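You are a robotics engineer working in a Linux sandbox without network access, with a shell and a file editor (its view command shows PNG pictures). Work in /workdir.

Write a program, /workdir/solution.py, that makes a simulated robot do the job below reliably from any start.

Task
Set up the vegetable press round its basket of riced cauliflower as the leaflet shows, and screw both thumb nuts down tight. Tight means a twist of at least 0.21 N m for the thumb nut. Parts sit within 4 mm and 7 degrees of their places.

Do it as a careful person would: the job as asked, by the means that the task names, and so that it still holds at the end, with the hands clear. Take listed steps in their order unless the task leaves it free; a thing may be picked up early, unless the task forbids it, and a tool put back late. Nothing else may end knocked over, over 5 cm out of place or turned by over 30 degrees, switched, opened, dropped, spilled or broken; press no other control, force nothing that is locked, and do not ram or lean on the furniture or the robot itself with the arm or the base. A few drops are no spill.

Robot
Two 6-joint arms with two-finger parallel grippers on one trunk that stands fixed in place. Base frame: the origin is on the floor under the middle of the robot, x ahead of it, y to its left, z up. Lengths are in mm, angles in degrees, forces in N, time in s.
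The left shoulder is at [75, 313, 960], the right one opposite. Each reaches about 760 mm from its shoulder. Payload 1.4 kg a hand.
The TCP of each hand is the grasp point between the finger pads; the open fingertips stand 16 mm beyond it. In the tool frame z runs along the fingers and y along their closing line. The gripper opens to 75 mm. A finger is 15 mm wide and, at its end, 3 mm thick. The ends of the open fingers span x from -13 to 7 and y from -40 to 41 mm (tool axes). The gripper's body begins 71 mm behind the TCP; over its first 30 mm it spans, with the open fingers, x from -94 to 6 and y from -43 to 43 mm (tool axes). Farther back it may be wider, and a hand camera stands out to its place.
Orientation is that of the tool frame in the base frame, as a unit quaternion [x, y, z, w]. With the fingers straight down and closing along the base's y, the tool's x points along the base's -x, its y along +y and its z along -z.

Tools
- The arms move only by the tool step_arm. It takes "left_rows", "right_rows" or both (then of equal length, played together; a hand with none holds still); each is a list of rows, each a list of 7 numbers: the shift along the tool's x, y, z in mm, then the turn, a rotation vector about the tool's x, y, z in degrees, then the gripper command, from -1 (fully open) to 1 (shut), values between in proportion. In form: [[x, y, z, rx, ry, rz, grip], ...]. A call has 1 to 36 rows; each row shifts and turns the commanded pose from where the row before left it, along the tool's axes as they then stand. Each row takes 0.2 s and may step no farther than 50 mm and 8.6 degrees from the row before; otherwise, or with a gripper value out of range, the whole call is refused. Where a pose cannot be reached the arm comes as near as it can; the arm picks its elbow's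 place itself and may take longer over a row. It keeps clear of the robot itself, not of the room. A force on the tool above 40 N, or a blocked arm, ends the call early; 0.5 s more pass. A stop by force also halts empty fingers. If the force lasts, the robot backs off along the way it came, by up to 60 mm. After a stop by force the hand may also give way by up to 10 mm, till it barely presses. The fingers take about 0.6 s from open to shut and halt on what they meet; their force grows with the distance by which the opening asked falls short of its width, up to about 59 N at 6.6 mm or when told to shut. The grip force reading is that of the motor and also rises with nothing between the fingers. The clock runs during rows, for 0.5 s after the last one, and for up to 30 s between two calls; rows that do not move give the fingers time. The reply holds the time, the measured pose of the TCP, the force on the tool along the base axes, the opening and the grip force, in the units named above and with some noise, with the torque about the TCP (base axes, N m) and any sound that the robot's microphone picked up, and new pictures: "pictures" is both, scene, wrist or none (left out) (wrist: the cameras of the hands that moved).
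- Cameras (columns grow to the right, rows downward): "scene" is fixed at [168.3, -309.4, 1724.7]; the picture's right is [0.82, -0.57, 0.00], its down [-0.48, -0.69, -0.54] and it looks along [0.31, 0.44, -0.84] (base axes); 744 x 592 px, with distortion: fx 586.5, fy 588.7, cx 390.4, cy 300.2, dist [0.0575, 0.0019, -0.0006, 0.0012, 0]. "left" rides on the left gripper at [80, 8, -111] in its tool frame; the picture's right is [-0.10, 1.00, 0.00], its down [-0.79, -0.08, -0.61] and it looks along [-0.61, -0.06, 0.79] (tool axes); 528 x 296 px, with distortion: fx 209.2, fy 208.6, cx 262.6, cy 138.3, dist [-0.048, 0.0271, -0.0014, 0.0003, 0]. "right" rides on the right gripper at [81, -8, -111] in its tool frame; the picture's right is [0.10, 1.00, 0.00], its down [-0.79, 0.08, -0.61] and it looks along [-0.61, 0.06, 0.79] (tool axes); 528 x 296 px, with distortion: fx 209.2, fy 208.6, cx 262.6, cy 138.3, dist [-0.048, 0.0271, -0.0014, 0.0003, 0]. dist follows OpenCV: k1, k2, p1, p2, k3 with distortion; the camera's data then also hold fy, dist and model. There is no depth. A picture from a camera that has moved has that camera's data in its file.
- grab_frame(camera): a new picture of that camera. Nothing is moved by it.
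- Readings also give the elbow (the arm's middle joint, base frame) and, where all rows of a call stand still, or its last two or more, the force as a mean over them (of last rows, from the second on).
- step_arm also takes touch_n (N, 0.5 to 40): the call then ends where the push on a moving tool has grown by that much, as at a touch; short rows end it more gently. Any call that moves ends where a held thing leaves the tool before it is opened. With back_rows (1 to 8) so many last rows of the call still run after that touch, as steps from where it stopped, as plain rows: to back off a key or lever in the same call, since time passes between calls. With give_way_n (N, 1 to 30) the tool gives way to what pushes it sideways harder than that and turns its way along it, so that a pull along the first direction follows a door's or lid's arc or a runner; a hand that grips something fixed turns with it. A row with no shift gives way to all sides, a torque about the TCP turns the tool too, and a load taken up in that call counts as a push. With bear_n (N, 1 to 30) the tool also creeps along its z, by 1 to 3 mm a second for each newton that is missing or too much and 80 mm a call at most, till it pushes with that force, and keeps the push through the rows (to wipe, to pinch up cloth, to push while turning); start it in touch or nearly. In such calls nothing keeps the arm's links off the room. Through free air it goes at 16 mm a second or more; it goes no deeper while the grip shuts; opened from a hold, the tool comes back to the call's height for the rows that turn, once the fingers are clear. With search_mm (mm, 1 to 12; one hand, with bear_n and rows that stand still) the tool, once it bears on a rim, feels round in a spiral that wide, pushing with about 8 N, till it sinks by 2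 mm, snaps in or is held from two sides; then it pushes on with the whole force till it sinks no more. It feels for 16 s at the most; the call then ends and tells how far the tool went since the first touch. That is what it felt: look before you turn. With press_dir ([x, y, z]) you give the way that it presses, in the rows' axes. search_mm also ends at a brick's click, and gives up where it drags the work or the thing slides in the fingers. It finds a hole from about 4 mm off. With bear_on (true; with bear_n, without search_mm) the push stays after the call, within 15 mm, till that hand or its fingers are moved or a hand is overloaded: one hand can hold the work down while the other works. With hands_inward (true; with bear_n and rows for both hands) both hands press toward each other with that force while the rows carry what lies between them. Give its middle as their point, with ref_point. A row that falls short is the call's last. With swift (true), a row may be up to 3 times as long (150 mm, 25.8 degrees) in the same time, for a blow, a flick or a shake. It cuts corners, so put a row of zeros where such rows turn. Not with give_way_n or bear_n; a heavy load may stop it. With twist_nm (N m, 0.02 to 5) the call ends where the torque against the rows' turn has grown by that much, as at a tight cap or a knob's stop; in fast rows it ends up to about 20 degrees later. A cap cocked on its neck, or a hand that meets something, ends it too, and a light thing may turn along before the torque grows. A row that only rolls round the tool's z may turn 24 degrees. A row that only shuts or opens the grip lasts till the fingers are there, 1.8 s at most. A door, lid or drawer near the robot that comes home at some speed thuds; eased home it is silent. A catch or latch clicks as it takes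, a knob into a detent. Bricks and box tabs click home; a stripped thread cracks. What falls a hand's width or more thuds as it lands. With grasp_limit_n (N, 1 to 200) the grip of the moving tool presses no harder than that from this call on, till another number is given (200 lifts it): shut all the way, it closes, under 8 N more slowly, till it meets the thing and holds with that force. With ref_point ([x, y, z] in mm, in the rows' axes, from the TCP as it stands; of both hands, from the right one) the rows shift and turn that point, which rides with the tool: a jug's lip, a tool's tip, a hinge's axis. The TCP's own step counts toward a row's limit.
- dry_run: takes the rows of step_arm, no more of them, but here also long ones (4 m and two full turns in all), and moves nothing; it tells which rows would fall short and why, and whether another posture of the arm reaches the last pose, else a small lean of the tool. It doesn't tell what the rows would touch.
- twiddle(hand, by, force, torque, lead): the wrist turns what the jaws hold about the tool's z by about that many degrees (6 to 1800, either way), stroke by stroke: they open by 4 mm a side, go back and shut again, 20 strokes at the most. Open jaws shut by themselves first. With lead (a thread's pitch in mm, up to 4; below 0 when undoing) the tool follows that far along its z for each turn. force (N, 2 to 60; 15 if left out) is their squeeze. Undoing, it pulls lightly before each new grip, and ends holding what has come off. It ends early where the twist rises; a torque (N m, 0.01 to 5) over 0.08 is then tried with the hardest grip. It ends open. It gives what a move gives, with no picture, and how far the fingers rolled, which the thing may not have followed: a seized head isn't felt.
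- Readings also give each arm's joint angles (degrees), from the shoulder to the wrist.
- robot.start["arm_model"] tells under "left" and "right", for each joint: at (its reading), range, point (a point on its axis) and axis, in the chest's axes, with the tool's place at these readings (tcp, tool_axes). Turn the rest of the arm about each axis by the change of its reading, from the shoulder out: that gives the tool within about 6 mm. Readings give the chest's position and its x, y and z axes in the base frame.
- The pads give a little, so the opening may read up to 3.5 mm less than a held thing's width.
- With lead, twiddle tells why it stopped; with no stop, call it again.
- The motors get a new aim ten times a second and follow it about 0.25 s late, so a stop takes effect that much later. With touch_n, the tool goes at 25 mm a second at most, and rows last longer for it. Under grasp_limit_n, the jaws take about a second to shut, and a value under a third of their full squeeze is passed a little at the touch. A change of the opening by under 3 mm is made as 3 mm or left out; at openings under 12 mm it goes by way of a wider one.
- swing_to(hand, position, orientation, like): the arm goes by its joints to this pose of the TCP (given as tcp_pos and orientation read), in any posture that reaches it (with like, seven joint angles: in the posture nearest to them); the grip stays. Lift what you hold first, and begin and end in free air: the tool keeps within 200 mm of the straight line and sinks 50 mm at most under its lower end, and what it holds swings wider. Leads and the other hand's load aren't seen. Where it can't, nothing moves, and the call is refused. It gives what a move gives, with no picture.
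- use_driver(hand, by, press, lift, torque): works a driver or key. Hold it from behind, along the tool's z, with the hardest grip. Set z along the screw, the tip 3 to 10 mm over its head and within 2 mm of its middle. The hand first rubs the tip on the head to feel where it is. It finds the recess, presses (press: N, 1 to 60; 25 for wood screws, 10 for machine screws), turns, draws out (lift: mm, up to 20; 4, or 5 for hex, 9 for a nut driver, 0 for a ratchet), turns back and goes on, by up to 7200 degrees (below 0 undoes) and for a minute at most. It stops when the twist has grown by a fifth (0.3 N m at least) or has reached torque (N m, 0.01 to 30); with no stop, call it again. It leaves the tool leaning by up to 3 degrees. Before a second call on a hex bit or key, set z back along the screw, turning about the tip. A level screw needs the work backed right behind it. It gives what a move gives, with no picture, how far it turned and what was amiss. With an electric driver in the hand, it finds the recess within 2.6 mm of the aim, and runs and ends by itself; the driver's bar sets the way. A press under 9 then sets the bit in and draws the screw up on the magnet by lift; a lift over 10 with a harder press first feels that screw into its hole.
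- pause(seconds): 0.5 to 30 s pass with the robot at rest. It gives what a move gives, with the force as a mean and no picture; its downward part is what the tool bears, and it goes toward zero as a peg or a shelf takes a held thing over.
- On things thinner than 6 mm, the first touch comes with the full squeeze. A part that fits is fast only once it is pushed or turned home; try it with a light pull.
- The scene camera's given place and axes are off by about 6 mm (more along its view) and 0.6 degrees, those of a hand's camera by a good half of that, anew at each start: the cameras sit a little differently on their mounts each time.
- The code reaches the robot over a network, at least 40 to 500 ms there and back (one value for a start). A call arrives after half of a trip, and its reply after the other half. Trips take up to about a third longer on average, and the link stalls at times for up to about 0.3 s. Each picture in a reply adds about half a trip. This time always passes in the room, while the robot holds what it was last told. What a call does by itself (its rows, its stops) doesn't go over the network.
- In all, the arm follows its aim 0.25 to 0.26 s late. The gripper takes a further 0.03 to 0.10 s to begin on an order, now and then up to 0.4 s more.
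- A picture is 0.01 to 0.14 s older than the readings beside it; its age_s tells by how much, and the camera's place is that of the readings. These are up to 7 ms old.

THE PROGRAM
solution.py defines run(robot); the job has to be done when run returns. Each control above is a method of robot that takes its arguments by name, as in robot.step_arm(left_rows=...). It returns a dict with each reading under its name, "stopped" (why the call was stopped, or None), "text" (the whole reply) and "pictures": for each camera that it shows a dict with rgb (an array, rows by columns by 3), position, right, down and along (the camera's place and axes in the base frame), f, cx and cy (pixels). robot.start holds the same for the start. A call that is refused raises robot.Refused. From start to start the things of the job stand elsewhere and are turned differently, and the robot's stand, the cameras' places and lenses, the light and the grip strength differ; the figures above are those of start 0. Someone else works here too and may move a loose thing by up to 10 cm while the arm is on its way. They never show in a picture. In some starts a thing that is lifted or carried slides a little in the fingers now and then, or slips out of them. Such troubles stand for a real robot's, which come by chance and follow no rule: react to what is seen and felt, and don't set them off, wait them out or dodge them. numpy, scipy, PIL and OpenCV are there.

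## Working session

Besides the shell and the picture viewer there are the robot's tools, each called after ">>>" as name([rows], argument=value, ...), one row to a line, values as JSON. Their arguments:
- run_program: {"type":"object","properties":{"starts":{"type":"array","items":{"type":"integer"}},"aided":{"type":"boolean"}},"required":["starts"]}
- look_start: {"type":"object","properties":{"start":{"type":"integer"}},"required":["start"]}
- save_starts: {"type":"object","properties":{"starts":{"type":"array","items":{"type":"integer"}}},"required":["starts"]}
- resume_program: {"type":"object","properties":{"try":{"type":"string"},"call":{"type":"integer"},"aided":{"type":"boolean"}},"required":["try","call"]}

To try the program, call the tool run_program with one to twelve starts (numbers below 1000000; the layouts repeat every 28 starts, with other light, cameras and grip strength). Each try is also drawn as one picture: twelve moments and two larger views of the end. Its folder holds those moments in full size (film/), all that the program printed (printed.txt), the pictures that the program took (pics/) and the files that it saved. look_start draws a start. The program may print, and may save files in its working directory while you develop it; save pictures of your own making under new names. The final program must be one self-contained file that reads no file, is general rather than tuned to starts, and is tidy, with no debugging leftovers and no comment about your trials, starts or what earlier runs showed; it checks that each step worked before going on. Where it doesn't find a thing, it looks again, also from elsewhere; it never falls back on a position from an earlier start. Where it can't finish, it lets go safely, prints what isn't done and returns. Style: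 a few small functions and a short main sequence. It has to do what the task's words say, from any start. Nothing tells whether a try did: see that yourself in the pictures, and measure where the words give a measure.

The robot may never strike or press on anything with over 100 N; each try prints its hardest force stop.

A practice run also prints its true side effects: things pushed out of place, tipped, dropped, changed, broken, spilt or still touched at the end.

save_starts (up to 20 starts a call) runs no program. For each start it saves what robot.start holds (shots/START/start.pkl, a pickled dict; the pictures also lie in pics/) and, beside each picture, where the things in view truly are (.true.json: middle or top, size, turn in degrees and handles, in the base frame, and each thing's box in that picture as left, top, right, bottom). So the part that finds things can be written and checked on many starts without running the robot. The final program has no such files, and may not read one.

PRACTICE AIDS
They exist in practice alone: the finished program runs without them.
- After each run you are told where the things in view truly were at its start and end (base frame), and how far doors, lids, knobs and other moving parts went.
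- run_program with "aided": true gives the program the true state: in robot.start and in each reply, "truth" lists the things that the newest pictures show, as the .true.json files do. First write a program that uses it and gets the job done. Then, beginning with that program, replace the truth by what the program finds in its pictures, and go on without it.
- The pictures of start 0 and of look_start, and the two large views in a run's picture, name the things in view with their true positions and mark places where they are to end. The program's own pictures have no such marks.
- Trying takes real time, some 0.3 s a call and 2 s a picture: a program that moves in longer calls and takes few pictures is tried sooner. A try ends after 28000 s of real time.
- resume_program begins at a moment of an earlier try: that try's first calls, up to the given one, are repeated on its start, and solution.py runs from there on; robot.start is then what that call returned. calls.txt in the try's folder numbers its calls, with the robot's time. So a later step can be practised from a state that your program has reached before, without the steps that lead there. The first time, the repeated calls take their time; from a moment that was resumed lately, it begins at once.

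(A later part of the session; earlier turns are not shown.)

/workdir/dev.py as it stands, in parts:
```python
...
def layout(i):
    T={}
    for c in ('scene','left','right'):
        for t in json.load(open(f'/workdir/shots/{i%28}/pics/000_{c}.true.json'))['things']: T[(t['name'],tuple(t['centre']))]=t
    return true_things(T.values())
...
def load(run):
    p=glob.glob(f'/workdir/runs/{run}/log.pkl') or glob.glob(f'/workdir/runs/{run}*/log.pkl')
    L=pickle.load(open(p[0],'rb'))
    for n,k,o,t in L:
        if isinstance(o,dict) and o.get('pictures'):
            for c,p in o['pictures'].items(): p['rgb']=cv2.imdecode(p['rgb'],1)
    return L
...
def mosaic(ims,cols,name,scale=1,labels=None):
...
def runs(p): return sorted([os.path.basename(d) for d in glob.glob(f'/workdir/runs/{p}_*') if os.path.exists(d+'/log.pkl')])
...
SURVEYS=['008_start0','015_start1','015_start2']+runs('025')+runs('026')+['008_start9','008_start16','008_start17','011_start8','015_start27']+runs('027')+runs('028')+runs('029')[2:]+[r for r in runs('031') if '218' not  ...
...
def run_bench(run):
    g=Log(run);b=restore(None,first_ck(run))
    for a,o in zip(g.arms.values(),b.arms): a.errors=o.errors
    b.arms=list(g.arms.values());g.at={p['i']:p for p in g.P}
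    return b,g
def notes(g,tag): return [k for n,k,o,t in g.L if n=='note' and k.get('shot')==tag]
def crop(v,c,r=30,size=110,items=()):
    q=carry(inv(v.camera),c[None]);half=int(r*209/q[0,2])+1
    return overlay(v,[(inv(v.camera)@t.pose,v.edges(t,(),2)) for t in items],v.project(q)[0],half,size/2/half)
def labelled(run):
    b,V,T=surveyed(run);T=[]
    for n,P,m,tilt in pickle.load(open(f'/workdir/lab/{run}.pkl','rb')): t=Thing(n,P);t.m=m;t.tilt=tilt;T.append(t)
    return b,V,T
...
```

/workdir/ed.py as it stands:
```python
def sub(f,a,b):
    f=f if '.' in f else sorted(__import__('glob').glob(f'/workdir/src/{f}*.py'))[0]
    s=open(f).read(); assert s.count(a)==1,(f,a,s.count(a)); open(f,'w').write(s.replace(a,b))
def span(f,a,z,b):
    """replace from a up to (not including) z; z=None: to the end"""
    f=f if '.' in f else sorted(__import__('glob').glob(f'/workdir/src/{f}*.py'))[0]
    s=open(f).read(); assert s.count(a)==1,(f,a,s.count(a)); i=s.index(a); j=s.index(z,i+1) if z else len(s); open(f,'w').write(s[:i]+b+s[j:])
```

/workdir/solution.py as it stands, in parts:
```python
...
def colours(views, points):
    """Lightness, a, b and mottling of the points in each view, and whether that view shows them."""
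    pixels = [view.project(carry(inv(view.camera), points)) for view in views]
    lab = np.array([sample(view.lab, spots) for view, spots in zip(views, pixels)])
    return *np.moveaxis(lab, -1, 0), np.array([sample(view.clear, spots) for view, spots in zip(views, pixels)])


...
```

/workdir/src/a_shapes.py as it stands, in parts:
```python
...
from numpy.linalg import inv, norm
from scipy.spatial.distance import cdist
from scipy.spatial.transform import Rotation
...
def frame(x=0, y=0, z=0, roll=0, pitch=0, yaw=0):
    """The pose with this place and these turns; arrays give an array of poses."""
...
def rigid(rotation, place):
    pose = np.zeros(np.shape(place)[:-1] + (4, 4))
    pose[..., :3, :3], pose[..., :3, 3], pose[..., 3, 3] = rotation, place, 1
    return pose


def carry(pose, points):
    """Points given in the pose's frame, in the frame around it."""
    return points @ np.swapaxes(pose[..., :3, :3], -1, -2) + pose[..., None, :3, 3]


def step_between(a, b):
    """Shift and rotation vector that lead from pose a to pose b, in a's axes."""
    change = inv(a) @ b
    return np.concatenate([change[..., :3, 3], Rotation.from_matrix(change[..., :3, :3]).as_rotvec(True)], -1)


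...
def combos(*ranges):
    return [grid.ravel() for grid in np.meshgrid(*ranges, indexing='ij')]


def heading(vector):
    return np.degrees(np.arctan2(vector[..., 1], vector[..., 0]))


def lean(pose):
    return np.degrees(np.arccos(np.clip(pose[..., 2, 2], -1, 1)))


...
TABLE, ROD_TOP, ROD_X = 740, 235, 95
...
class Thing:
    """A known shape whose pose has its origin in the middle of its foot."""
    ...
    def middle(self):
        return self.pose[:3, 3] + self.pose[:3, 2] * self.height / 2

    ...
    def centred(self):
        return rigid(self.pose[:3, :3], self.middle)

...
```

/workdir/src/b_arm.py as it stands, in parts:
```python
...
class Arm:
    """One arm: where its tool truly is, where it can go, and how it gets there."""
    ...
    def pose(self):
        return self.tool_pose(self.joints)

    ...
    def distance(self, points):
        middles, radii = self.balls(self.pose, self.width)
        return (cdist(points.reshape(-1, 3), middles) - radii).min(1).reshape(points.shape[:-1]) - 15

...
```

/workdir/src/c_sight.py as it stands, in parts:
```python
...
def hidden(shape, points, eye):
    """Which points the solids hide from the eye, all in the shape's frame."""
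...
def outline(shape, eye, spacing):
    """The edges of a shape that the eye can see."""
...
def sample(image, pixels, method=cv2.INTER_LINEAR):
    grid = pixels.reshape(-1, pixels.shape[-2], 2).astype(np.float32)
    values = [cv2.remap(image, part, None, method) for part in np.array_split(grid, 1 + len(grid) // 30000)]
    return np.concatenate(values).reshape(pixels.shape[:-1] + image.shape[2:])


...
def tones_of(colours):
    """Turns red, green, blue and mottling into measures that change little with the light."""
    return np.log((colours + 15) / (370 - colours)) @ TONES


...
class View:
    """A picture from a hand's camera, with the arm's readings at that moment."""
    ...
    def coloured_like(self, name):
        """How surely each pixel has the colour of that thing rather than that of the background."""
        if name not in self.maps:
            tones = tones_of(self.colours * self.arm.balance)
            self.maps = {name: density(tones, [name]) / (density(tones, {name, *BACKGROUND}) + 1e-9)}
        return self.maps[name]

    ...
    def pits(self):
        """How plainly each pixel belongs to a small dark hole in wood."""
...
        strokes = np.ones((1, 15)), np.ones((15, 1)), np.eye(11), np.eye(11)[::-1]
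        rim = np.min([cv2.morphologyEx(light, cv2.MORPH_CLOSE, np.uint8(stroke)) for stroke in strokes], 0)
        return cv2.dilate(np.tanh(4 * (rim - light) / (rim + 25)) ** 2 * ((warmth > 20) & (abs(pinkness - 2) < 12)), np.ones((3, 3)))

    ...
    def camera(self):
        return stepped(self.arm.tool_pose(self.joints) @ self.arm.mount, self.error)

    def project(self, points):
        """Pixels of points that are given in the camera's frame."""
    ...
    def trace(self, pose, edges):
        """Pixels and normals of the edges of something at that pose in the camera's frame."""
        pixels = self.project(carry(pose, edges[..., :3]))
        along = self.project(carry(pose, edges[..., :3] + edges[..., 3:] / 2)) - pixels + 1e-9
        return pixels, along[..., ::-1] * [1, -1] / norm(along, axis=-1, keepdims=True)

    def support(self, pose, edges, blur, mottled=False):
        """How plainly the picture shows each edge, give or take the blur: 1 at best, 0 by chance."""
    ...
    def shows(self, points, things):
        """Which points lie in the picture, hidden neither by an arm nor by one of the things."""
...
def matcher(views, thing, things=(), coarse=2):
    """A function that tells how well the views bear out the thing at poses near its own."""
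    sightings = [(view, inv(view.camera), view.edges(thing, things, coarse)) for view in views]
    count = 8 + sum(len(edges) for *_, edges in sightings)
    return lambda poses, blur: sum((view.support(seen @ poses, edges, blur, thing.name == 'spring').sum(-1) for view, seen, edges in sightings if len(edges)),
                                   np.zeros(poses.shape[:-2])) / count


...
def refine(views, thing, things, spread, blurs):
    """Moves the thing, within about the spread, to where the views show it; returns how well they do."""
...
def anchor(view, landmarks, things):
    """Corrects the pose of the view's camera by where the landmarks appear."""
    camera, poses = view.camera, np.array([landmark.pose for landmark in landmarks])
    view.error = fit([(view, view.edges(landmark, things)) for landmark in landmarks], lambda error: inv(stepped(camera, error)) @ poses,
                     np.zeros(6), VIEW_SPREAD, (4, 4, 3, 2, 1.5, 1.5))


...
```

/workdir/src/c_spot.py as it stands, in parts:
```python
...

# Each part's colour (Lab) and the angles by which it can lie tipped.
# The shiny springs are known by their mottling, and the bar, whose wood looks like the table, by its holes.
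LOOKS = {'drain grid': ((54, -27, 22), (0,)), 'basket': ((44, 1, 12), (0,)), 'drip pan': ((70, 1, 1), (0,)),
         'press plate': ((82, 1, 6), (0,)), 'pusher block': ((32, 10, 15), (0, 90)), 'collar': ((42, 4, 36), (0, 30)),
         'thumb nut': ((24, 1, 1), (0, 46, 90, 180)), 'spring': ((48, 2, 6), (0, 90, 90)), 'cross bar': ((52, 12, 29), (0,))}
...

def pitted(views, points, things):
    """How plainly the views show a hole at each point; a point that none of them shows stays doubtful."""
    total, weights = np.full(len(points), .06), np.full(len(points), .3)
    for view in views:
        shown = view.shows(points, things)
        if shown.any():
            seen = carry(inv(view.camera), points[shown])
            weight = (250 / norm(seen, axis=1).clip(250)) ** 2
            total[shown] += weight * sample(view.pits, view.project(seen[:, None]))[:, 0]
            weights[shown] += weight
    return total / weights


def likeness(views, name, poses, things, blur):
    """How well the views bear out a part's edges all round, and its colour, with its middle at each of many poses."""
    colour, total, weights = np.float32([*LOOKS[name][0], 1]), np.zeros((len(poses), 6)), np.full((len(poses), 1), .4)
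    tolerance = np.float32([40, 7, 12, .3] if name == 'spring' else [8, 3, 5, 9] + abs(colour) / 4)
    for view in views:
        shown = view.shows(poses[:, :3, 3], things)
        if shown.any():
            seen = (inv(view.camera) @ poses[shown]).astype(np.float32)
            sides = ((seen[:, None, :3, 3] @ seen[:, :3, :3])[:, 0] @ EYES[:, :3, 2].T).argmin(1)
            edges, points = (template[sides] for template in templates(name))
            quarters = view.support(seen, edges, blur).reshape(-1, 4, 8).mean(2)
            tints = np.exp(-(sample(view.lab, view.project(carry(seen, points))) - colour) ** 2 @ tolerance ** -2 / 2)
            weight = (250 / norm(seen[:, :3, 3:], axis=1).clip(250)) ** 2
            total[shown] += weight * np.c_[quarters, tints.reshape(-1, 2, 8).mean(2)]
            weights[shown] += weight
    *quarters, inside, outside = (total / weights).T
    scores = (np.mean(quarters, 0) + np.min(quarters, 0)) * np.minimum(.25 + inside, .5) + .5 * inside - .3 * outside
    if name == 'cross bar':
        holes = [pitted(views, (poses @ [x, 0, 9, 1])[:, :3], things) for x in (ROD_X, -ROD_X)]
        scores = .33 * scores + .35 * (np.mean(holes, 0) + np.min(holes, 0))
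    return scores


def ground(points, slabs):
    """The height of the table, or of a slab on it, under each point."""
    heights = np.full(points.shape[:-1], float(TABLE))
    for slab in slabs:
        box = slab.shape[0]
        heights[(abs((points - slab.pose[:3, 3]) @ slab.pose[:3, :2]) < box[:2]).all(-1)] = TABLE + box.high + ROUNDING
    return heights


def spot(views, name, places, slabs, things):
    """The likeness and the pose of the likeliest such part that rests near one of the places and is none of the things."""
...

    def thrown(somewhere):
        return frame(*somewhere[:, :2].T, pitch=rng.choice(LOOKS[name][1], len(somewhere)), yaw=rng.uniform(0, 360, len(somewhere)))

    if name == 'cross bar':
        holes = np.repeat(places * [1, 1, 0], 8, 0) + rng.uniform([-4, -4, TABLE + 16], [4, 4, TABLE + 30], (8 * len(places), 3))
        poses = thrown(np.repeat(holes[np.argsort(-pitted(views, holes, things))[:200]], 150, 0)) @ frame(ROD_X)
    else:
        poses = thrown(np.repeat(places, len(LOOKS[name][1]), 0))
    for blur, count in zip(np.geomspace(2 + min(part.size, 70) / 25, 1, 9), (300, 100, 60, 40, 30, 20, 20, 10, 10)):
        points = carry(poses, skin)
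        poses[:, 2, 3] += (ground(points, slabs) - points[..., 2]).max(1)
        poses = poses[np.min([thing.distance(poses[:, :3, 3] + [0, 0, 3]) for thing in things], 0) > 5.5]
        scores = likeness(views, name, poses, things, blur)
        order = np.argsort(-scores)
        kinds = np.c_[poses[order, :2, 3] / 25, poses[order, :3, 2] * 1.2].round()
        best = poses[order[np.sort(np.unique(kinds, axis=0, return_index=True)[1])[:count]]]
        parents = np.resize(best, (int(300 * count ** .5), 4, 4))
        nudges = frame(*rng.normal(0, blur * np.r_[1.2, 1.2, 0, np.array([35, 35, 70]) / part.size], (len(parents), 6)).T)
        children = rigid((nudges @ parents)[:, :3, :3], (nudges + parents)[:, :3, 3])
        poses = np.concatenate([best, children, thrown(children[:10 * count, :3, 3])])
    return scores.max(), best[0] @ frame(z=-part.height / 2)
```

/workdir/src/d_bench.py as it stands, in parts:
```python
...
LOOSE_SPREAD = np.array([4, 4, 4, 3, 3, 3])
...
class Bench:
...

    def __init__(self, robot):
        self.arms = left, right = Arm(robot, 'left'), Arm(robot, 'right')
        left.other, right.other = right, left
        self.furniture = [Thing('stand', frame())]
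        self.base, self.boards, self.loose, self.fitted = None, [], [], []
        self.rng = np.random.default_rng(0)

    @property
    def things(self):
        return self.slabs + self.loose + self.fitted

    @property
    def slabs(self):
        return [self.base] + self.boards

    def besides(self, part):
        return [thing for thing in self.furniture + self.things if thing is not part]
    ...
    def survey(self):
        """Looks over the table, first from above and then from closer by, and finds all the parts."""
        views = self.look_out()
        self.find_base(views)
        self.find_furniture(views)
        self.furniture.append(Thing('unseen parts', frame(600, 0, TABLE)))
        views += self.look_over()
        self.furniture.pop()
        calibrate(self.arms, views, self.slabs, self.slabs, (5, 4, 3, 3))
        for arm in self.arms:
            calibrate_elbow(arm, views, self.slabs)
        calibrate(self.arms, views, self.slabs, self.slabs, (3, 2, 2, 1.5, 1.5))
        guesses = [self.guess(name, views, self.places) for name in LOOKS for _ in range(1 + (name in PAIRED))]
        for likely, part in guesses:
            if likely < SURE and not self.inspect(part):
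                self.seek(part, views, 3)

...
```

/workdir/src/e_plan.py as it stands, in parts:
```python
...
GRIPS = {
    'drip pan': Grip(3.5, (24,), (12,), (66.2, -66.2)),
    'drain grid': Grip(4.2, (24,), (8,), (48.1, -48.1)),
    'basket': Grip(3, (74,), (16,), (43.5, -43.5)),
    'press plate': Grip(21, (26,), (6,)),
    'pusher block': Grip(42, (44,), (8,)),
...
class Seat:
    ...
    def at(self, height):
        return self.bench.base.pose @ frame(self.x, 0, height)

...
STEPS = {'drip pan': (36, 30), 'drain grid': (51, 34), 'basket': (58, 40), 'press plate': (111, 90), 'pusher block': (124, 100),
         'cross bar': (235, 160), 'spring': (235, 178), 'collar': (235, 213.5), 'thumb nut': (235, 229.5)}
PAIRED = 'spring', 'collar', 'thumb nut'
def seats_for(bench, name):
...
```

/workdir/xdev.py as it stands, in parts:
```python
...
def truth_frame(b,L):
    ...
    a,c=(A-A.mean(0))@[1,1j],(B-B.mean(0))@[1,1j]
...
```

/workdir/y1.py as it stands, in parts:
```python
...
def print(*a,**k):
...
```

```bash
cd /workdir && cat > /tmp/e.py <<'E'
from ed import *
span('c_sp',"# Each part's colour (Lab)","def pitted",'''# The angles by which each part can lie tipped on level ground.
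LEANS = {'drain grid': (0,), 'basket': (0,), 'drip pan': (0,), 'press plate': (0,), 'pusher block': (0, 90), 'collar': (0, 0, 90),
         'thumb nut': (0, 46, 90, 180), 'spring': (0, 90, 90), 'cross bar': (0,)}
EYES = frame(*combos(0, 0, 0, 0, np.arange(6, 180, 12), np.arange(0, 360, 20)))


@cache
def templates(name):
    """For each side that a part is seen from: 32 of its edges, 16 points on it and 16 beside it, in order round its middle."""
    part, rings, patches = Thing(name, frame()), [], []
    shape, margin = part.shape[:1] if name == 'cross bar' else part.shape, 3 + part.size / 12
    steps = np.linspace(-1, 1, 45) * (part.size + margin)
    screen = np.dstack([*np.meshgrid(steps, steps), np.zeros((45, 45))])

    def evenly(points, count):
        return points[np.argsort(heading(points[:, :3] @ axes))[np.linspace(0, len(points), count, False).astype(int)]]

    for axes in EYES[:, :3, :3]:
        eye, points = part.middle + 300 * axes[:, 2], screen @ axes.T
        edges = outline(shape, eye, .7 + part.radius / 30) - [*part.middle, 0, 0, 0]
        rings.append(evenly(edges[np.unique((edges[:, :3] @ axes[:, :2] * 12 / part.size).round(), axis=0, return_index=True)[1]], 32))
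        away = distance_transform_edt(~hidden(shape, 2 * (part.middle + points) - eye, eye), steps[1] - steps[0])
        patches.append([*evenly(points[away == 0], 16), *evenly(points[abs(away / margin - 1) < .25], 16)])
    return np.float32(rings), np.float32(patches)


''')
span('c_sp',"def likeness","def ground",'''def cues(views, name, poses, things, blur):
    total, weights = np.zeros((len(poses), 12)), np.full((len(poses), 1), .4)
    for view in views:
        shown = view.shows(poses[:, :3, 3], things)
        if shown.any():
            seen = (inv(view.camera) @ poses[shown]).astype(np.float32)
            sides = ((seen[:, None, :3, 3] @ seen[:, :3, :3])[:, 0] @ np.float32(EYES[:, :3, 2].T)).argmin(1)
            edges, points = (template[sides] for template in templates(name))
            quarters = view.support(seen, edges, blur).reshape(-1, 4, 8).mean(2)
            tints = sample(view.coloured_like(name), view.project(carry(seen, points)))
            weight = (250 / norm(seen[:, :3, 3:], axis=1).clip(250)) ** 2
            total[shown] += weight * np.c_[quarters, tints.reshape(-1, 8, 4).mean(2)]
            weights[shown] += weight
    e, i, o = np.split(total / weights, 3, 1)
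    return np.c_[e.mean(1), e.min(1), i.mean(1), i.min(1), o.mean(1), o.max(1), weights]


def likeness(views, name, poses, things, blur):
    """How well the views bear out a part's edges all round, and its colour, with its middle at each of many poses."""
    em, el, inside, il, outside, om, w = cues(views, name, poses, things, blur).T
    scores = (em + el) * np.minimum(.25 + inside, .5) + .5 * inside - .3 * outside
    if name == 'cross bar':
        holes = [pitted(views, (poses @ [x, 0, 9, 1])[:, :3], things) for x in (ROD_X, -ROD_X)]
        scores = .33 * scores + .35 * (np.mean(holes, 0) + np.min(holes, 0))
    return scores


''')
span('c_sp',"    def thrown",None,'''    def thrown(somewhere):
        pitch = rng.choice(LEANS[name], len(somewhere)) + rng.normal(0, 200 / part.size, len(somewhere))
        return frame(*somewhere[:, :2].T, pitch=pitch, yaw=rng.uniform(0, 360, len(somewhere)))

    if name == 'cross bar':
        holes = np.repeat(places * [1, 1, 0], 8, 0) + rng.uniform([-4, -4, TABLE + 16], [4, 4, TABLE + 30], (8 * len(places), 3))
        poses = thrown(np.repeat(holes[np.argsort(-pitted(views, holes, things))[:200]], 150, 0)) @ frame(ROD_X)
    else:
        poses = thrown(np.repeat(places, len(LEANS[name]), 0))
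    for blur, count in zip(np.geomspace(2 + min(part.size, 70) / 25, 1, 9), (300, 100, 60, 40, 30, 20, 20, 10, 10)):
        points = carry(poses, skin)
        floors = ground(points, slabs)
        lifts = (floors - points[..., 2]).max(1)
        poses[:, 2, 3] += lifts * (abs(lifts) > 1.5)
        askew = abs(lean(poses)[:, None] - LEANS[name]).min(1) - 500 / part.size * (np.ptp(floors, 1) > 0)
        free = np.min([thing.distance(poses[:, :3, 3] + [0, 0, 3]) for thing in things], 0) > 5.5
        poses = poses[free]
        scores = likeness(views, name, poses, things, blur) - (askew[free] - 3).clip(0, 20) / part.size / 10
        order = np.argsort(-scores)
        kinds = np.c_[poses[order, :2, 3] / 25, poses[order, :3, 2] * 1.2].round()
        best = poses[order[np.sort(np.unique(kinds, axis=0, return_index=True)[1])[:count]]]
        parents = np.resize(best, (int(300 * count ** .5), 4, 4))
        nudges = frame(*rng.normal(0, blur * np.r_[1.2, 1.2, .5, np.array([35, 35, 70]) / part.size], (len(parents), 6)).T)
        children = rigid((nudges @ parents)[:, :3, :3], (nudges + parents)[:, :3, 3])
        poses = np.concatenate([best, children, thrown(children[:10 * count, :3, 3])])
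    return scores.max(), best[0] @ frame(z=-part.height / 2)
''')
sub('a','from scipy.spatial.distance','from scipy.ndimage import distance_transform_edt\nfrom scipy.spatial.distance')
sub('d','in LOOKS for','in LEANS for')
E
PYTHONPATH=. python3 /tmp/e.py; cat > b1.py <<'E'
"""spot benchmark on surveys: found + best false; saves cues"""
from dev import *
names=sys.argv[3].split(',') if len(sys.argv)>3 else list(LEANS);R=[]
for run in SURVEYS[::int(sys.argv[2])][int(sys.argv[1])::2]:
    b,V,T=labelled(run);b.loose=[];s=run;t0=time.time()
    for n in LEANS:
        U=[t for t in T if t.name==n]
        if n in names:
            F=[];left=list(U)
            for k in range(len(U)+1):
                TH=b.furniture+b.things+F;sc,P=spot(V,n,b.places,b.slabs,TH);p=Thing(n,P);F.append(p)
                u=min(U,key=lambda u:norm(u.middle-p.middle)) if U else None;e=norm(u.middle-p.middle) if U else 999;ok=e<12 and u in left
                if ok: left.remove(u)
                R.append((run,n,k,ok,e,sc,P,cues(V,n,p.centred[None],TH,1)[0],u.tilt if ok else 0))
                if ok!=(k<len(U)): s+=f' | {n} {k} {"true" if ok else "FALSE"} {sc:.2f} e{e:.0f}'
            for u in left: s+=f' | MISSED {n} {likeness(V,n,u.centred[None],b.furniture+b.things,1)[0]:.2f}'
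        b.loose+=U
    print(s,round(time.time()-t0),flush=True);pickle.dump(R,open(f'/tmp/b1_{sys.argv[1]}.pkl','wb'))
E
cat > b2.py <<'E'
from dev import *
R=sum([pickle.load(open(f'/tmp/b1_{i}.pkl','rb')) for i in(0,1)],[])
for n in LEANS:
    t=[r for r in R if r[1]==n and r[3]];f=[r for r in R if r[1]==n and not r[3]]
    if t: print(f'{n:13} true',np.sort([r[5] for r in t])[:5],np.median([r[5] for r in t]).round(2),'false',-np.sort([-r[5] for r in f])[:5],np.median([r[5] for r in f]).round(2),'lean err>15:',sum(abs((lean(r[6])-r[8]+90)%180-90)>15 for r in t),'/',len(t),'\n     ',np.mean([r[7] for r in t],0),np.mean([r[7] for r in f],0))
E
timeout 570 python3 b1.py 0 1 > o0.txt & timeout 570 python3 b1.py 1 1 > o1.txt; wait; cat o0.txt o1.txt; python3 b2.py
```

```text
008_start0 103
015_start2 81
025_start144 92
025_start147 83
025_start151 84
025_start153 86
015_start1 89
025_start143 82
025_start146 82
025_start150 80
025_start152 82
025_start154 85
drain grid    true [0.43 0.77 0.78 0.79 0.81] 0.84 false [1.   0.91 0.89 0.88 0.88] 0.84 lean err>15: 0 / 12 
      [0.49 0.43 0.71 0.63 0.01 0.01 2.46] [0.5  0.43 0.71 0.62 0.01 0.01 2.43]
basket        true [0.48 0.54 0.58 0.59 0.59] 0.62 false [0.27 0.26 0.26 0.26 0.25] 0.24 lean err>15: 0 / 12 
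      [0.41 0.33 0.61 0.52 0.17 0.24 3.91] [0.11 0.08 0.41 0.31 0.2  0.34 3.46]
drip pan      true [0.6  0.61 0.61 0.62 0.62] 0.63 false [0.74 0.7  0.7  0.67 0.65] 0.63 lean err>15: 0 / 12 
      [0.4  0.36 0.6  0.51 0.1  0.15 3.67] [0.4  0.36 0.6  0.51 0.1  0.15 3.65]
press plate   true [0.73 0.77 0.8  0.8  0.84] 0.87 false [0.51 0.51 0.5  0.49 0.48] 0.47 lean err>15: 0 / 12 
      [0.49 0.45 0.77 0.69 0.01 0.02 5.55] [0.21 0.18 0.66 0.57 0.12 0.28 5.3 ]
pusher block  true [0.71 0.74 0.79 0.8  0.81] 0.83 false [0.34 0.34 0.34 0.32 0.32] 0.3 lean err>15: 0 / 12 
      [0.53 0.46 0.67 0.61 0.02 0.06 4.15] [0.21 0.12 0.36 0.23 0.16 0.28 1.95]
collar        true [0.61 0.69 0.73 0.75 0.76] 0.82 false [0.68 0.63 0.6  0.58 0.57] 0.56 lean err>15: 0 / 24 
      [0.47 0.44 0.76 0.72 0.08 0.1  5.92] [0.27 0.24 0.65 0.58 0.16 0.27 5.5 ]
thumb nut     true [0.59 0.61 0.69 0.7  0.73] 0.77 false [0.48 0.45 0.44 0.42 0.41] 0.39 lean err>15: 0 / 24 
      [0.42 0.38 0.74 0.68 0.04 0.08 6.36] [0.23 0.18 0.53 0.44 0.22 0.32 2.59]
spring        true [0.45 0.45 0.49 0.51 0.52] 0.54 false [0.28 0.26 0.26 0.26 0.26] 0.25 lean err>15: 0 / 24 
      [0.21 0.16 0.79 0.74 0.1  0.15 4.52] [0.1  0.07 0.47 0.26 0.23 0.46 3.59]
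cross bar     true [0.49 0.49 0.51 0.52 0.56] 0.58 false [0.43 0.42 0.38 0.36 0.35] 0.32 lean err>15: 0 / 12 
      [0.37 0.27 0.47 0.38 0.2  0.34 3.15] [0.09 0.05 0.15 0.07 0.08 0.15 3.77]
```

```bash
cd /workdir && cat > /tmp/e.py <<'E'
from ed import *
sub('c_sp',"""> 5.5
        poses = poses[free]""","""> 5.5
        free &= cdist(poses[:, :3, 3], [thing.middle for thing in things]).min(1) > 15
        poses = poses[free]""")
E
PYTHONPATH=. python3 /tmp/e.py; cat > b3.py <<'E'
"""close views: true and false spots"""
from dev import *
def sets():
    for run in runs('027')+runs('028')+runs('029')[2:]+runs('030')+runs('031'):
        if not glob.glob(f'runs/{run}/ck'): continue
        b,g=run_bench(run);L=layout(g.n);M=truth_frame(b,L);T=[Thing(t.name,M@t.pose) for t in L if t.name in GRIPS];b.loose=[];b.fitted=[]
        for k in notes(g,'set'):
            t=min(T,key=lambda t:norm(t.middle-k['centre']));yield run,k['calls'][0],b,[g.view(g.at[c]) for c in k['calls']],t,T
        N=notes(g,'inspect');done=set()
        for k1,k2 in zip(N[::2],N[1::2]):
            n=k1['items'][0][0];V=[g.view(g.at[k['call']]) for k in(k1,k2)];p=Thing(n,V[0].camera@k1['items'][0][1])
            t=min((t for t in T if t.name==n),key=lambda t:norm(t.middle-p.middle))
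            if norm(t.middle-p.middle)<8 and t not in done: done.add(t);yield run,k1['call'],b,V,t,T
if __name__=='__main__':
  rng=np.random.default_rng(0);R=[]
  for i,(run,c,b,V,t,T) in enumerate(sets()):
    if i%2!=int(sys.argv[1]): continue
    V=V[:2];TH=b.furniture+b.slabs+[u for u in T if u is not t]
    for k,n in enumerate([t.name,t.name,*rng.choice(list(LEANS),1)]):
        if k==1: TH=TH+[t]
        if k==2 and n!=t.name: TH=TH[:-1]
        sc,P=spot(V,n,t.middle+rng.normal(0,20+Thing(n,frame()).radius/1.5+15*(k==1),(2500,3)),b.slabs,TH);p=Thing(n,P);e=norm(p.middle-t.middle)
        R.append(((run,c),n,k,k==0 and e<12,e,sc,P,cues(V,n,p.centred[None],TH,1)[0],lean(t.pose),[cues([v],n,p.centred[None],TH,1.5)[0] for v in V]))
        if k==0 and (e>6 or abs((lean(P)-lean(t.pose)+90)%180-90)>12): print(run,c,n,round(sc,2),round(e),round(lean(P)),round(lean(t.pose)),flush=True)
    pickle.dump(R,open(f'/tmp/b3_{sys.argv[1]}.pkl','wb'))
E
sed -i "s#f'/tmp/b1_{i}#f'/tmp/{sys.argv[1]}_{i}#" b2.py
(python3 b3.py 0 > o0.txt; python3 b1.py 0 1 >> o0.txt) & (python3 b3.py 1 > o1.txt; python3 b1.py 1 1 >> o1.txt); wait; cat o0.txt o1.txt | grep -v '^[0-9a-z_]* [0-9]*$'; python3 b2.py b1; python3 b2.py b3
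```

```text
Still running in the background as job /tmp/bash_jobs.1000/6c750cf3db4b (pid 6174).
```

```bash
cd /workdir && cat > t5.py <<'E'
import re,glob,sys
for f in [f for p in sys.argv[1:] for f in sorted(glob.glob(f'runs/{p}*/trace.txt'))]:
    cur=None;L=[]
    for l in open(f):
        if ' take ' in l and 'tilt' in l: cur=[l.split(']')[0][1:],' '.join(l.split()[2:]).split('[')[0],[]];L.append(cur)
        m=re.search(r'refine align (\S+) \[(.*?)\] d \[(.*?)\] \[(.*?)\]',l)
        if m and cur:
            d=[float(x) for x in m[3].split()];r=[float(x) for x in m[4].split()]
            cur[2].append((float(m[1]),round(sum(x*x for x in d)**.5),round(r[1])))
    for c in L:
        if c[2] and (len(c[2])>2 or c[2][0][0]<.35 or c[2][0][1]>5 or abs(c[2][0][2])>6): print(f[5:-10],*c)
E
python3 t5.py 027 028 029 030
```

```text
027_start2 477 spring left tilt 30  [(0.32, 2, 1), (0.32, 1, 2)]
027_start2 606 collar left tilt 40  [(0.33, 2, 0), (0.34, 1, -1)]
027_start2 650 thumb nut left tilt 40  [(0.34, 2, -4), (0.34, 1, 0)]
027_start4 538 spring right tilt 45  [(0.37, 2, 4), (0.3, 2, 0), (0.32, 0, 1)]
027_start4 611 spring left tilt 35  [(0.34, 2, 11), (0.27, 2, 2), (0.31, 1, 1)]
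027_start4 721 collar left tilt 50  [(0.36, 3, 6), (0.3, 3, 0), (0.26, 1, 0)]
027_start6 260 basket right tilt 35  [(0.56, 8, -2), (0.56, 2, 0)]
028_start15 380 spring right tilt -50  [(0.3, 1, -2), (0.31, 1, -1)]
028_start15 430 spring left tilt 25  [(0.45, 4, -7), (0.41, 1, 0)]
028_start15 472 collar right tilt 55  [(0.3, 5, -6), (0.34, 1, -1)]
028_start15 561 thumb nut left tilt -30  [(0.29, 2, 1), (0.35, 2, 0)]
028_start15 607 thumb nut left tilt 25  [(0.35, 2, -7), (0.32, 0, 0)]
028_start24 368 spring right tilt 35  [(0.32, 4, 2), (0.24, 2, 1), (0.28, 2, -3), (0.27, 3, 0)]
030_start16 544 collar right tilt 30  [(0.43, 6, -5), (0.44, 0, 0)]
030_start18 183 basket right tilt 40  [(0.58, 6, -2), (0.57, 2, 0)]
030_start18 442 spring left tilt 70  [(0.34, 2, 0), (0.34, 3, 0), (0.33, 2, -1)]
030_start18 681 thumb nut left tilt 60  [(0.27, 2, 2), (0.23, 1, 0), (0.28, 1, 0)]
030_start5 495 collar left tilt 50  [(0.4, 4, 7), (0.46, 1, 0)]
030_start5 542 thumb nut left tilt 35  [(0.33, 1, 4), (0.31, 1, 0)]
030_start5 580 thumb nut left tilt 40  [(0.18, 6, -3), (0.18, 3, 11), (0.21, 2, 0), (0.18, 1, 2)]
030_start5 733 thumb nut left tilt 35  [(0.28, 1, 3), (0.28, 1, 0)]
030_start7 342 spring left tilt 30  [(0.49, 2, 9), (0.45, 1, 0)]
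030_start7 484 collar left tilt -50  [(0.22, 4, 2), (0.28, 3, 0)]
```

```bash
cd /workdir && cat o0.txt o1.txt; python3 b2.py b3
```

```text
030_start18 367 cross bar 0.64 8 2 0
031_start196 74 collar 0.86 3 135 33
008_start0 101
015_start2 81
025_start144 83
025_start147 71
025_start151 78
025_start153 77
025_start155 76
026_start159 85
026_start161 73
026_start163 86
026_start165 83
008_start9 90
027_start4 351 press plate 0.77 8 3 0
028_start15 444 spring 0.52 14 63 90
028_start18 73 collar 0.77 3 14 0
028_start25 85 thumb nut 0.61 2 3 47
030_start16 359 cross bar 0.6 7 2 14
030_start18 72 collar 0.5 3 73 23
030_start5 679 thumb nut 0.72 5 3 90
031_start201 102 thumb nut 0.6 7 41 90
031_start201 116 thumb nut 0.71 8 47 90
031_start203 133 thumb nut 0.6 3 35 90
015_start1 88
025_start143 80
025_start146 78
025_start150 70
025_start152 70
025_start154 77
025_start158 78
026_start160 78
026_start162 68
026_start164 75
026_start173 | basket 0 FALSE 0.35 e56 | basket 1 true 0.30 e2 76
008_start16 | cross bar 0 FALSE 0.40 e27 | MISSED cross bar 0.12 102
011_start8 86
drain grid    true [0.86 0.88 0.91 0.93 0.93] 0.93 false [0.7  0.67 0.64 0.62 0.62] 0.17 lean err>15: 0 / 11 
      [0.59 0.51 0.8  0.75 0.04 0.1  2.4 ] [0.25 0.2  0.31 0.26 0.03 0.08 1.56]
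basket        true [0.48 0.6  0.61 0.62 0.65] 0.67 false [0.34 0.33 0.3  0.29 0.29] 0.22 lean err>15: 0 / 11 
      [0.41 0.35 0.64 0.53 0.18 0.27 2.38] [0.13 0.09 0.37 0.2  0.19 0.36 1.59]
drip pan      true [0.55 0.55 0.57 0.59 0.6 ] 0.63 false [0.53 0.52 0.48 0.48 0.47] 0.3 lean err>15: 0 / 11 
      [0.39 0.35 0.6  0.49 0.12 0.2  2.28] [0.18 0.14 0.44 0.33 0.11 0.22 1.8 ]
press plate   true [0.74 0.75 0.77 0.77 0.79] 0.81 false [0.55 0.48 0.47 0.47 0.45] 0.35 lean err>15: 0 / 12 
      [0.5  0.45 0.69 0.63 0.02 0.03 2.4 ] [0.16 0.11 0.43 0.33 0.08 0.17 1.75]
pusher block  true [0.76 0.79 0.8  0.82 0.86] 0.88 false [0.38 0.38 0.37 0.36 0.34] 0.28 lean err>15: 0 / 12 
      [0.54 0.49 0.7  0.62 0.02 0.04 2.4 ] [0.2  0.12 0.31 0.13 0.11 0.24 1.55]
collar        true [0.5  0.65 0.65 0.67 0.7 ] 0.76 false [0.47 0.47 0.43 0.43 0.41] 0.28 lean err>15: 2 / 45 
      [0.48 0.44 0.61 0.51 0.01 0.03 2.4 ] [0.23 0.16 0.3  0.16 0.08 0.2  2.19]
thumb nut     true [0.49 0.52 0.54 0.57 0.58] 0.67 false [0.48 0.44 0.42 0.4  0.38] 0.29 lean err>15: 5 / 38 
      [0.37 0.32 0.65 0.55 0.02 0.05 2.39] [0.18 0.11 0.44 0.27 0.18 0.38 1.81]
spring        true [0.49 0.52 0.53 0.54 0.54] 0.6 false [0.54 0.54 0.52 0.47 0.45] 0.3 lean err>15: 0 / 41 
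      [0.27 0.22 0.74 0.67 0.02 0.05 2.4 ] [0.16 0.11 0.42 0.23 0.1  0.24 2.1 ]
cross bar     true [0.41 0.59 0.6  0.64 0.71] 0.71 false [0.58 0.51 0.5  0.49 0.46] 0.38 lean err>15: 0 / 10 
      [0.38 0.29 0.54 0.42 0.26 0.4  2.13] [0.08 0.03 0.2  0.09 0.12 0.23 1.66]
```

```bash
cd /workdir && cat > b4.py <<'E'
from b3 import *
import dev
W={('031_start196',74),('028_start15',444),('028_start25',85),('030_start18',72),('030_start5',679),('031_start201',102),('031_start201',116),('031_start203',133)};rng=np.random.default_rng(0);ims=[];lb=[]
S=[]
for run,c,b,V,t,T in sets():
    if t.name in PAIRED:
        for v in V: v.arm.robot=None
        S.append((run,c,b.furniture,b.slabs,[(v.arm,v.joints,v.width,v.other_arm,{k:x for k,x in v.picture.items() if k!='state'}) for v in V],t,T))
    if (run,c) not in W: continue
    V=V[:2];TH=b.furniture+b.slabs+[u for u in T if u is not t];n=t.name;old=LEANS[n]
    for L in (old,(round(lean(t.pose)),)*4):
        LEANS[n]=L;sc,P=spot(V,n,t.middle+rng.normal(0,30 if L is old else 4,(2500,3)),b.slabs,TH);p=Thing(n,P);LEANS[n]=old
        m=refine(V,q:=Thing(n,P),TH,LOOSE_SPREAD/2,(2,1,1))
        print(run,c,n,round(sc,2),round(lean(P)),cues(V,n,p.centred[None],TH,1)[0],round(m,2),round(lean(q.pose)))
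        for v in V: ims.append(crop(v,t.middle,30,180,[p]));lb.append(f'{c} {sc:.2f} {lean(P):.0f}')
    ims+=[crop(v,t.middle,30,180) for v in V];lb+=['','']
mosaic(ims,6,'a',1,lb)
E
python3 b4.py
```

```text
028_start15 444 spring 0.51 87 [0.25 0.12 0.65 0.61 0.   0.   1.4 ] 0.32 86
028_start15 444 spring 0.51 88 [0.24 0.11 0.66 0.66 0.   0.   1.4 ] 0.35 89
028_start25 85 thumb nut 0.62 8 [0.31 0.28 0.66 0.51 0.02 0.04 2.4 ] 0.31 8
028_start25 85 thumb nut 0.61 22 [0.31 0.28 0.65 0.6  0.03 0.11 2.4 ] 0.27 22
030_start18 72 collar 0.52 132 [0.32 0.27 0.49 0.38 0.08 0.29 2.4 ] 0.36 132
030_start18 72 collar 0.51 36 [0.36 0.26 0.48 0.4  0.12 0.27 2.4 ] 0.36 36
030_start5 679 thumb nut 0.71 39 [0.47 0.42 0.57 0.37 0.   0.   2.24] 0.45 39
030_start5 679 thumb nut 0.69 62 [0.47 0.45 0.68 0.62 0.   0.01 2.24] 0.39 62
031_start196 74 collar 0.86 35 [0.63 0.51 0.59 0.49 0.01 0.02 2.4 ] 0.68 35
031_start196 74 collar 0.86 42 [0.64 0.6  0.49 0.37 0.01 0.02 2.4 ] 0.68 41
031_start201 102 thumb nut 0.61 44 [0.36 0.34 0.51 0.35 0.   0.01 2.02] 0.32 44
031_start201 102 thumb nut 0.57 93 [0.32 0.21 0.6  0.49 0.   0.01 2.02] 0.35 92
031_start201 116 thumb nut 0.72 46 [0.45 0.4  0.58 0.49 0.   0.   2.4 ] 0.39 46
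031_start201 116 thumb nut 0.65 91 [0.39 0.29 0.62 0.41 0.   0.01 2.4 ] 0.42 90
031_start203 133 thumb nut 0.61 88 [0.35 0.33 0.57 0.43 0.03 0.08 2.4 ] 0.37 87
031_start203 133 thumb nut 0.58 92 [0.32 0.28 0.57 0.48 0.01 0.04 2.4 ] 0.36 92
```

View /workdir/v/a.png

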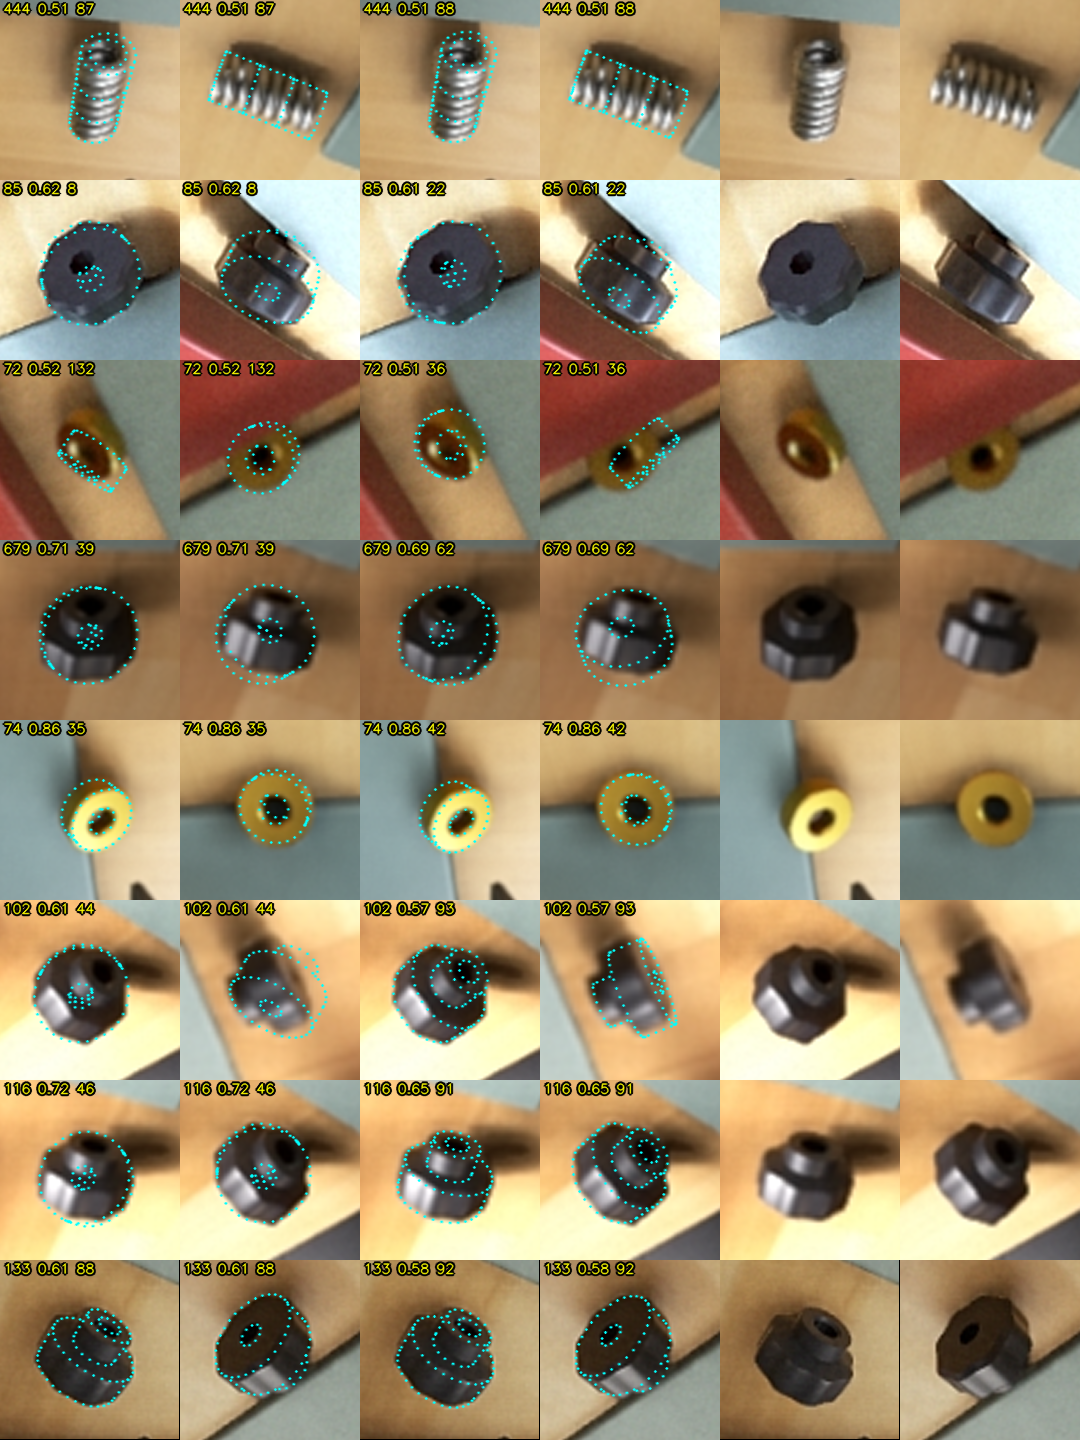

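```bash
cd /workdir && cat > /tmp/e.py <<'E'
from ed import *
span('c_si','''        """How plainly each pixel belongs to a small dark hole''','    @property\n    def camera','''        """How plainly each pixel belongs to a small dark hole, and to such a hole in wood."""
        light = cv2.GaussianBlur(np.float32(self.colours[..., 1]), (0, 0), .7)
        strokes = np.ones((1, 15)), np.ones((15, 1)), np.eye(11), np.eye(11)[::-1]
        rim = np.min([cv2.morphologyEx(light, cv2.MORPH_CLOSE, np.uint8(stroke)) for stroke in strokes], 0)
        pits = np.tanh(4 * (rim - light) / (rim + 25)) ** 2
        warmth, pinkness, *_ = cv2.split(tones_of(cv2.blur(self.colours, (15, 15)) * self.arm.balance))
        return np.dstack([cv2.blur(pits, (3, 3)), cv2.dilate(pits * ((warmth > 20) & (abs(pinkness - 2) < 12)), np.ones((3, 3)))])

''')
sub('c_sp',"view.project(seen[:, None]))[:, 0]","view.project(seen[:, None]))[:, 0, 1]")
sub('c_sp',"""        rings.append(evenly(edges[np.unique((edges[:, :3] @ axes[:, :2] * 12 / part.size).round(), axis=0, return_index=True)[1]], 32))
""","""        edges = edges[np.unique((edges[:, :3] @ axes[:, :2] * 12 / part.size).round(), axis=0, return_index=True)[1]]
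        rings.append(evenly(edges, 32))
        lengths.append(len(edges))
""")
sub('c_sp',"part, rings, patches = Thing(name, frame()), [], []","part, rings, patches, lengths = Thing(name, frame()), [], [], []")
sub('c_sp',"< .25], 16)])","< .25], 16), np.sign(axes[2, 2]) * part.middle])")
sub('c_sp',"np.float32(patches)\n","np.float32(patches), np.float32(lengths)[:, None] / np.mean(lengths)\n")
sub('c_sp',"edges, points = (","edges, points, length = (")
sub('c_sp',"np.zeros((len(poses), 12))","np.zeros((len(poses), 14))")
sub('c_sp',"""            tints = sample(view.coloured_like(name), view.project(carry(seen, points)))
""","""            pixels = view.project(carry(seen, points))
            tints, hole = sample(view.coloured_like(name), pixels[:, :32]), sample(view.pits, pixels[:, 32:])[..., 0]
""")
sub('c_sp',"tints.reshape(-1, 8, 4).mean(2)]","tints.reshape(-1, 8, 4).mean(2), hole, length - 1]")
sub('c_sp',"e, i, o = np.split(total / weights, 3, 1)","e, i, o, x = np.split(total / weights, [4, 8, 12], 1)")
sub('c_sp',"o.max(1), weights]","o.max(1), weights, x]")
sub('c_sp',"om, w = cues","om, w, hole, length = cues")
sub('c_sp',"- .3 * outside\n","- .3 * outside\n    scores += (KH * hole + KL * length) * (name in ('collar', 'thumb nut'))\n")
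sub('c_sp',"EYES = ","KH, KL = .2, .3\nEYES = ")
E
PYTHONPATH=. python3 /tmp/e.py; cat > b5.py <<'E'
"""cache of close view sets of small parts"""
from b3 import *
S=[]
for run,c,b,V,t,T in sets():
    if t.name in PAIRED:
        S.append((run,c,[(x.name,x.pose) for x in b.furniture+b.slabs+[t]+[u for u in T if u is not t]],len(b.furniture),[({k:x for k,x in v.arm.__dict__.items() if k not in('robot','other','reply')},v.joints,v.width,v.other_arm,{k:x for k,x in v.picture.items() if k!='state'}) for v in V]))
for k in range(4): pickle.dump(S[k::4],open(f'lab/close{k}.pkl','wb'))
print(len(S))
E
cat >> dev.py <<'E'
def thaw(d,joints,width,other,pic):
    a=Arm.__new__(Arm);a.__dict__.update(d);a.reply={a.name+'_width':width,a.name+'_orientation':[0,1,0,0],a.name+'_tcp_pos':[300,0,1000]};a.other=a
    v=View(a,pic);v.joints,v.other_arm=joints,other;return v
def close_sets(ks):
    for k in ks:
        for run,c,T,nf,V in pickle.load(open(f'/workdir/lab/close{k}.pkl','rb')):
            T=[Thing(*x) for x in T];yield run,c,T[nf:nf+3],T[nf+3],T[:nf+3]+T[nf+4:],V
E
python3 b5.py; ls -la lab/close*; cat o0.txt o1.txt | grep -v '^[0-9a-z_]* [0-9]*$' | grep '|'; wc -l o0.txt
```

```text
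125
-rw-r--r-- 1 agent agent 28452291 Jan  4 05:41 lab/close0.pkl
-rw-r--r-- 1 agent agent 27444164 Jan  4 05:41 lab/close1.pkl
-rw-r--r-- 1 agent agent 27447096 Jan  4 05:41 lab/close2.pkl
-rw-r--r-- 1 agent agent 27504618 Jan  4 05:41 lab/close3.pkl
026_start173 | basket 0 FALSE 0.35 e56 | basket 1 true 0.30 e2 76
008_start16 | cross bar 0 FALSE 0.40 e27 | MISSED cross bar 0.12 102
15 o0.txt
```

```bash
cd /workdir && cat > b6.py <<'E'
from dev import *
import dev
rng=np.random.default_rng(0);R=[]
for run,c,slabs,t,TH,W in close_sets(range(4)):
    if t.name=='spring' or lean(t.pose)<10: continue
    V=[thaw(*w) for w in W[:2]];r=[]
    for a in (0,1):
        if a:
            for v in V: anchor(v,slabs,TH+[t])
        sc,P=spot(V,t.name,t.middle+rng.normal(0,20,(2500,3)),slabs,TH);r+=[sc,min(lean(P),180-lean(P))-lean(t.pose)]
    R.append(r+[norm(v.error[:3]) for v in V]);print(run,c,t.name,np.array(R[-1]),flush=True) if max(abs(r[1]),abs(r[3]))>12 else 0
R=np.array(R);print(len(R),R.mean(0),(abs(R)>12).sum(0))
E
time python3 b6.py
```

```text
031_start211 115 collar [  0.94  -0.1    1.04 -13.52   0.26   1.24]
031_start209 101 thumb nut [ 0.52 13.57  0.55 -9.17  1.71  1.96]
030_start18 72 collar [ 0.62 13.55  0.75  5.52  1.82  0.84]
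031_start196 102 thumb nut [  0.67 -12.45   0.7   -0.52   1.1    1.58]
60 [ 0.8  -0.79  0.82 -1.01  1.07  1.16] [0 3 0 1 0 0]
real	1m34.279s
user	1m2.527s
sys	0m3.429s
```

```bash
cd /workdir && cat > b7.py <<'E'
"""cache of in-hand and seated view pairs"""
from dev import *
def freeze(v): return ({k:x for k,x in v.arm.__dict__.items() if k not in('robot','other','reply')},v.joints,v.width,v.other_arm,{k:x for k,x in v.picture.items() if k!='state'})
for tags,out in ((('align',),'held'),(('seated','sits_at','check','is_seated'),'seat'),(('take',),'take')):
  S=[]
  for run in runs('027')+runs('028')+runs('029')[2:]+runs('030'):
    if not glob.glob(f'runs/{run}/ck'): continue
    b,g=run_bench(run);N=sum([notes(g,t) for t in tags],[]);last=None
    if out=='held' and run=='027_start2': print({k.get('shot') for n,k,o,t in g.L if n=='note'})
    pairs=list(zip(N[::2],N[1::2])) if out!='take' else [(k,) for k in N];F=[]
    for i,K in enumerate(pairs):
        n=K[0]['items'][0][0]
        if out=='held' and i+1<len(pairs) and pairs[i+1][0]['call']-K[0]['call']<22: continue
        V=[g.view(g.at[k['call']]) for k in K];F=[Thing(m,s.at(s.bottom)) for m in list(STEPS)[:list(STEPS).index(n)] for s in seats_for(b,m)]
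        for v,k in zip(V,K):
            if len(k['items'])>1: v.error=step_between(v.camera,b.base.pose@inv(k['items'][1][1]))
        p=Thing(n,V[-1].camera@K[-1]['items'][0][1])
        S.append((run,K[0]['call'],[(x.name,x.pose) for x in [p]+b.slabs+F],[v.error for v in V],[freeze(v) for v in V]))
  for k in range(4): pickle.dump(S[k::4],open(f'lab/{out}{k}.pkl','wb'))
  print(out,len(S))
E
cat >> dev.py <<'E'
def pair_sets(out,ks,only=None):
    for k in ks:
        for run,c,T,E,W in pickle.load(open(f'/workdir/lab/{out}{k}.pkl','rb')):
            if only and T[0][0] not in only: continue
            T=[Thing(*x) for x in T];V=[thaw(*w) for w in W]
            for v,e in zip(V,E): v.error=e
            yield run,c,T[0],T[1:],V
E
python3 b7.py; cat > b8.py <<'E'
from dev import *
ims=[];lb=[]
for run,c,p,TH,V in pair_sets('held',range(4),PAIRED):
    for v in V: ims.append(crop(v,p.middle,28,125,[p]));lb.append(f'{run[9:]} {c} {matcher([v],p,TH)(p.pose,1):.2f}')
mosaic(ims,12,'a',1,lb)
E
python3 b8.py
```

```text
{'align', 'inspect', 'check_seat', 'take'}
held 118
seat 49
take 162
```

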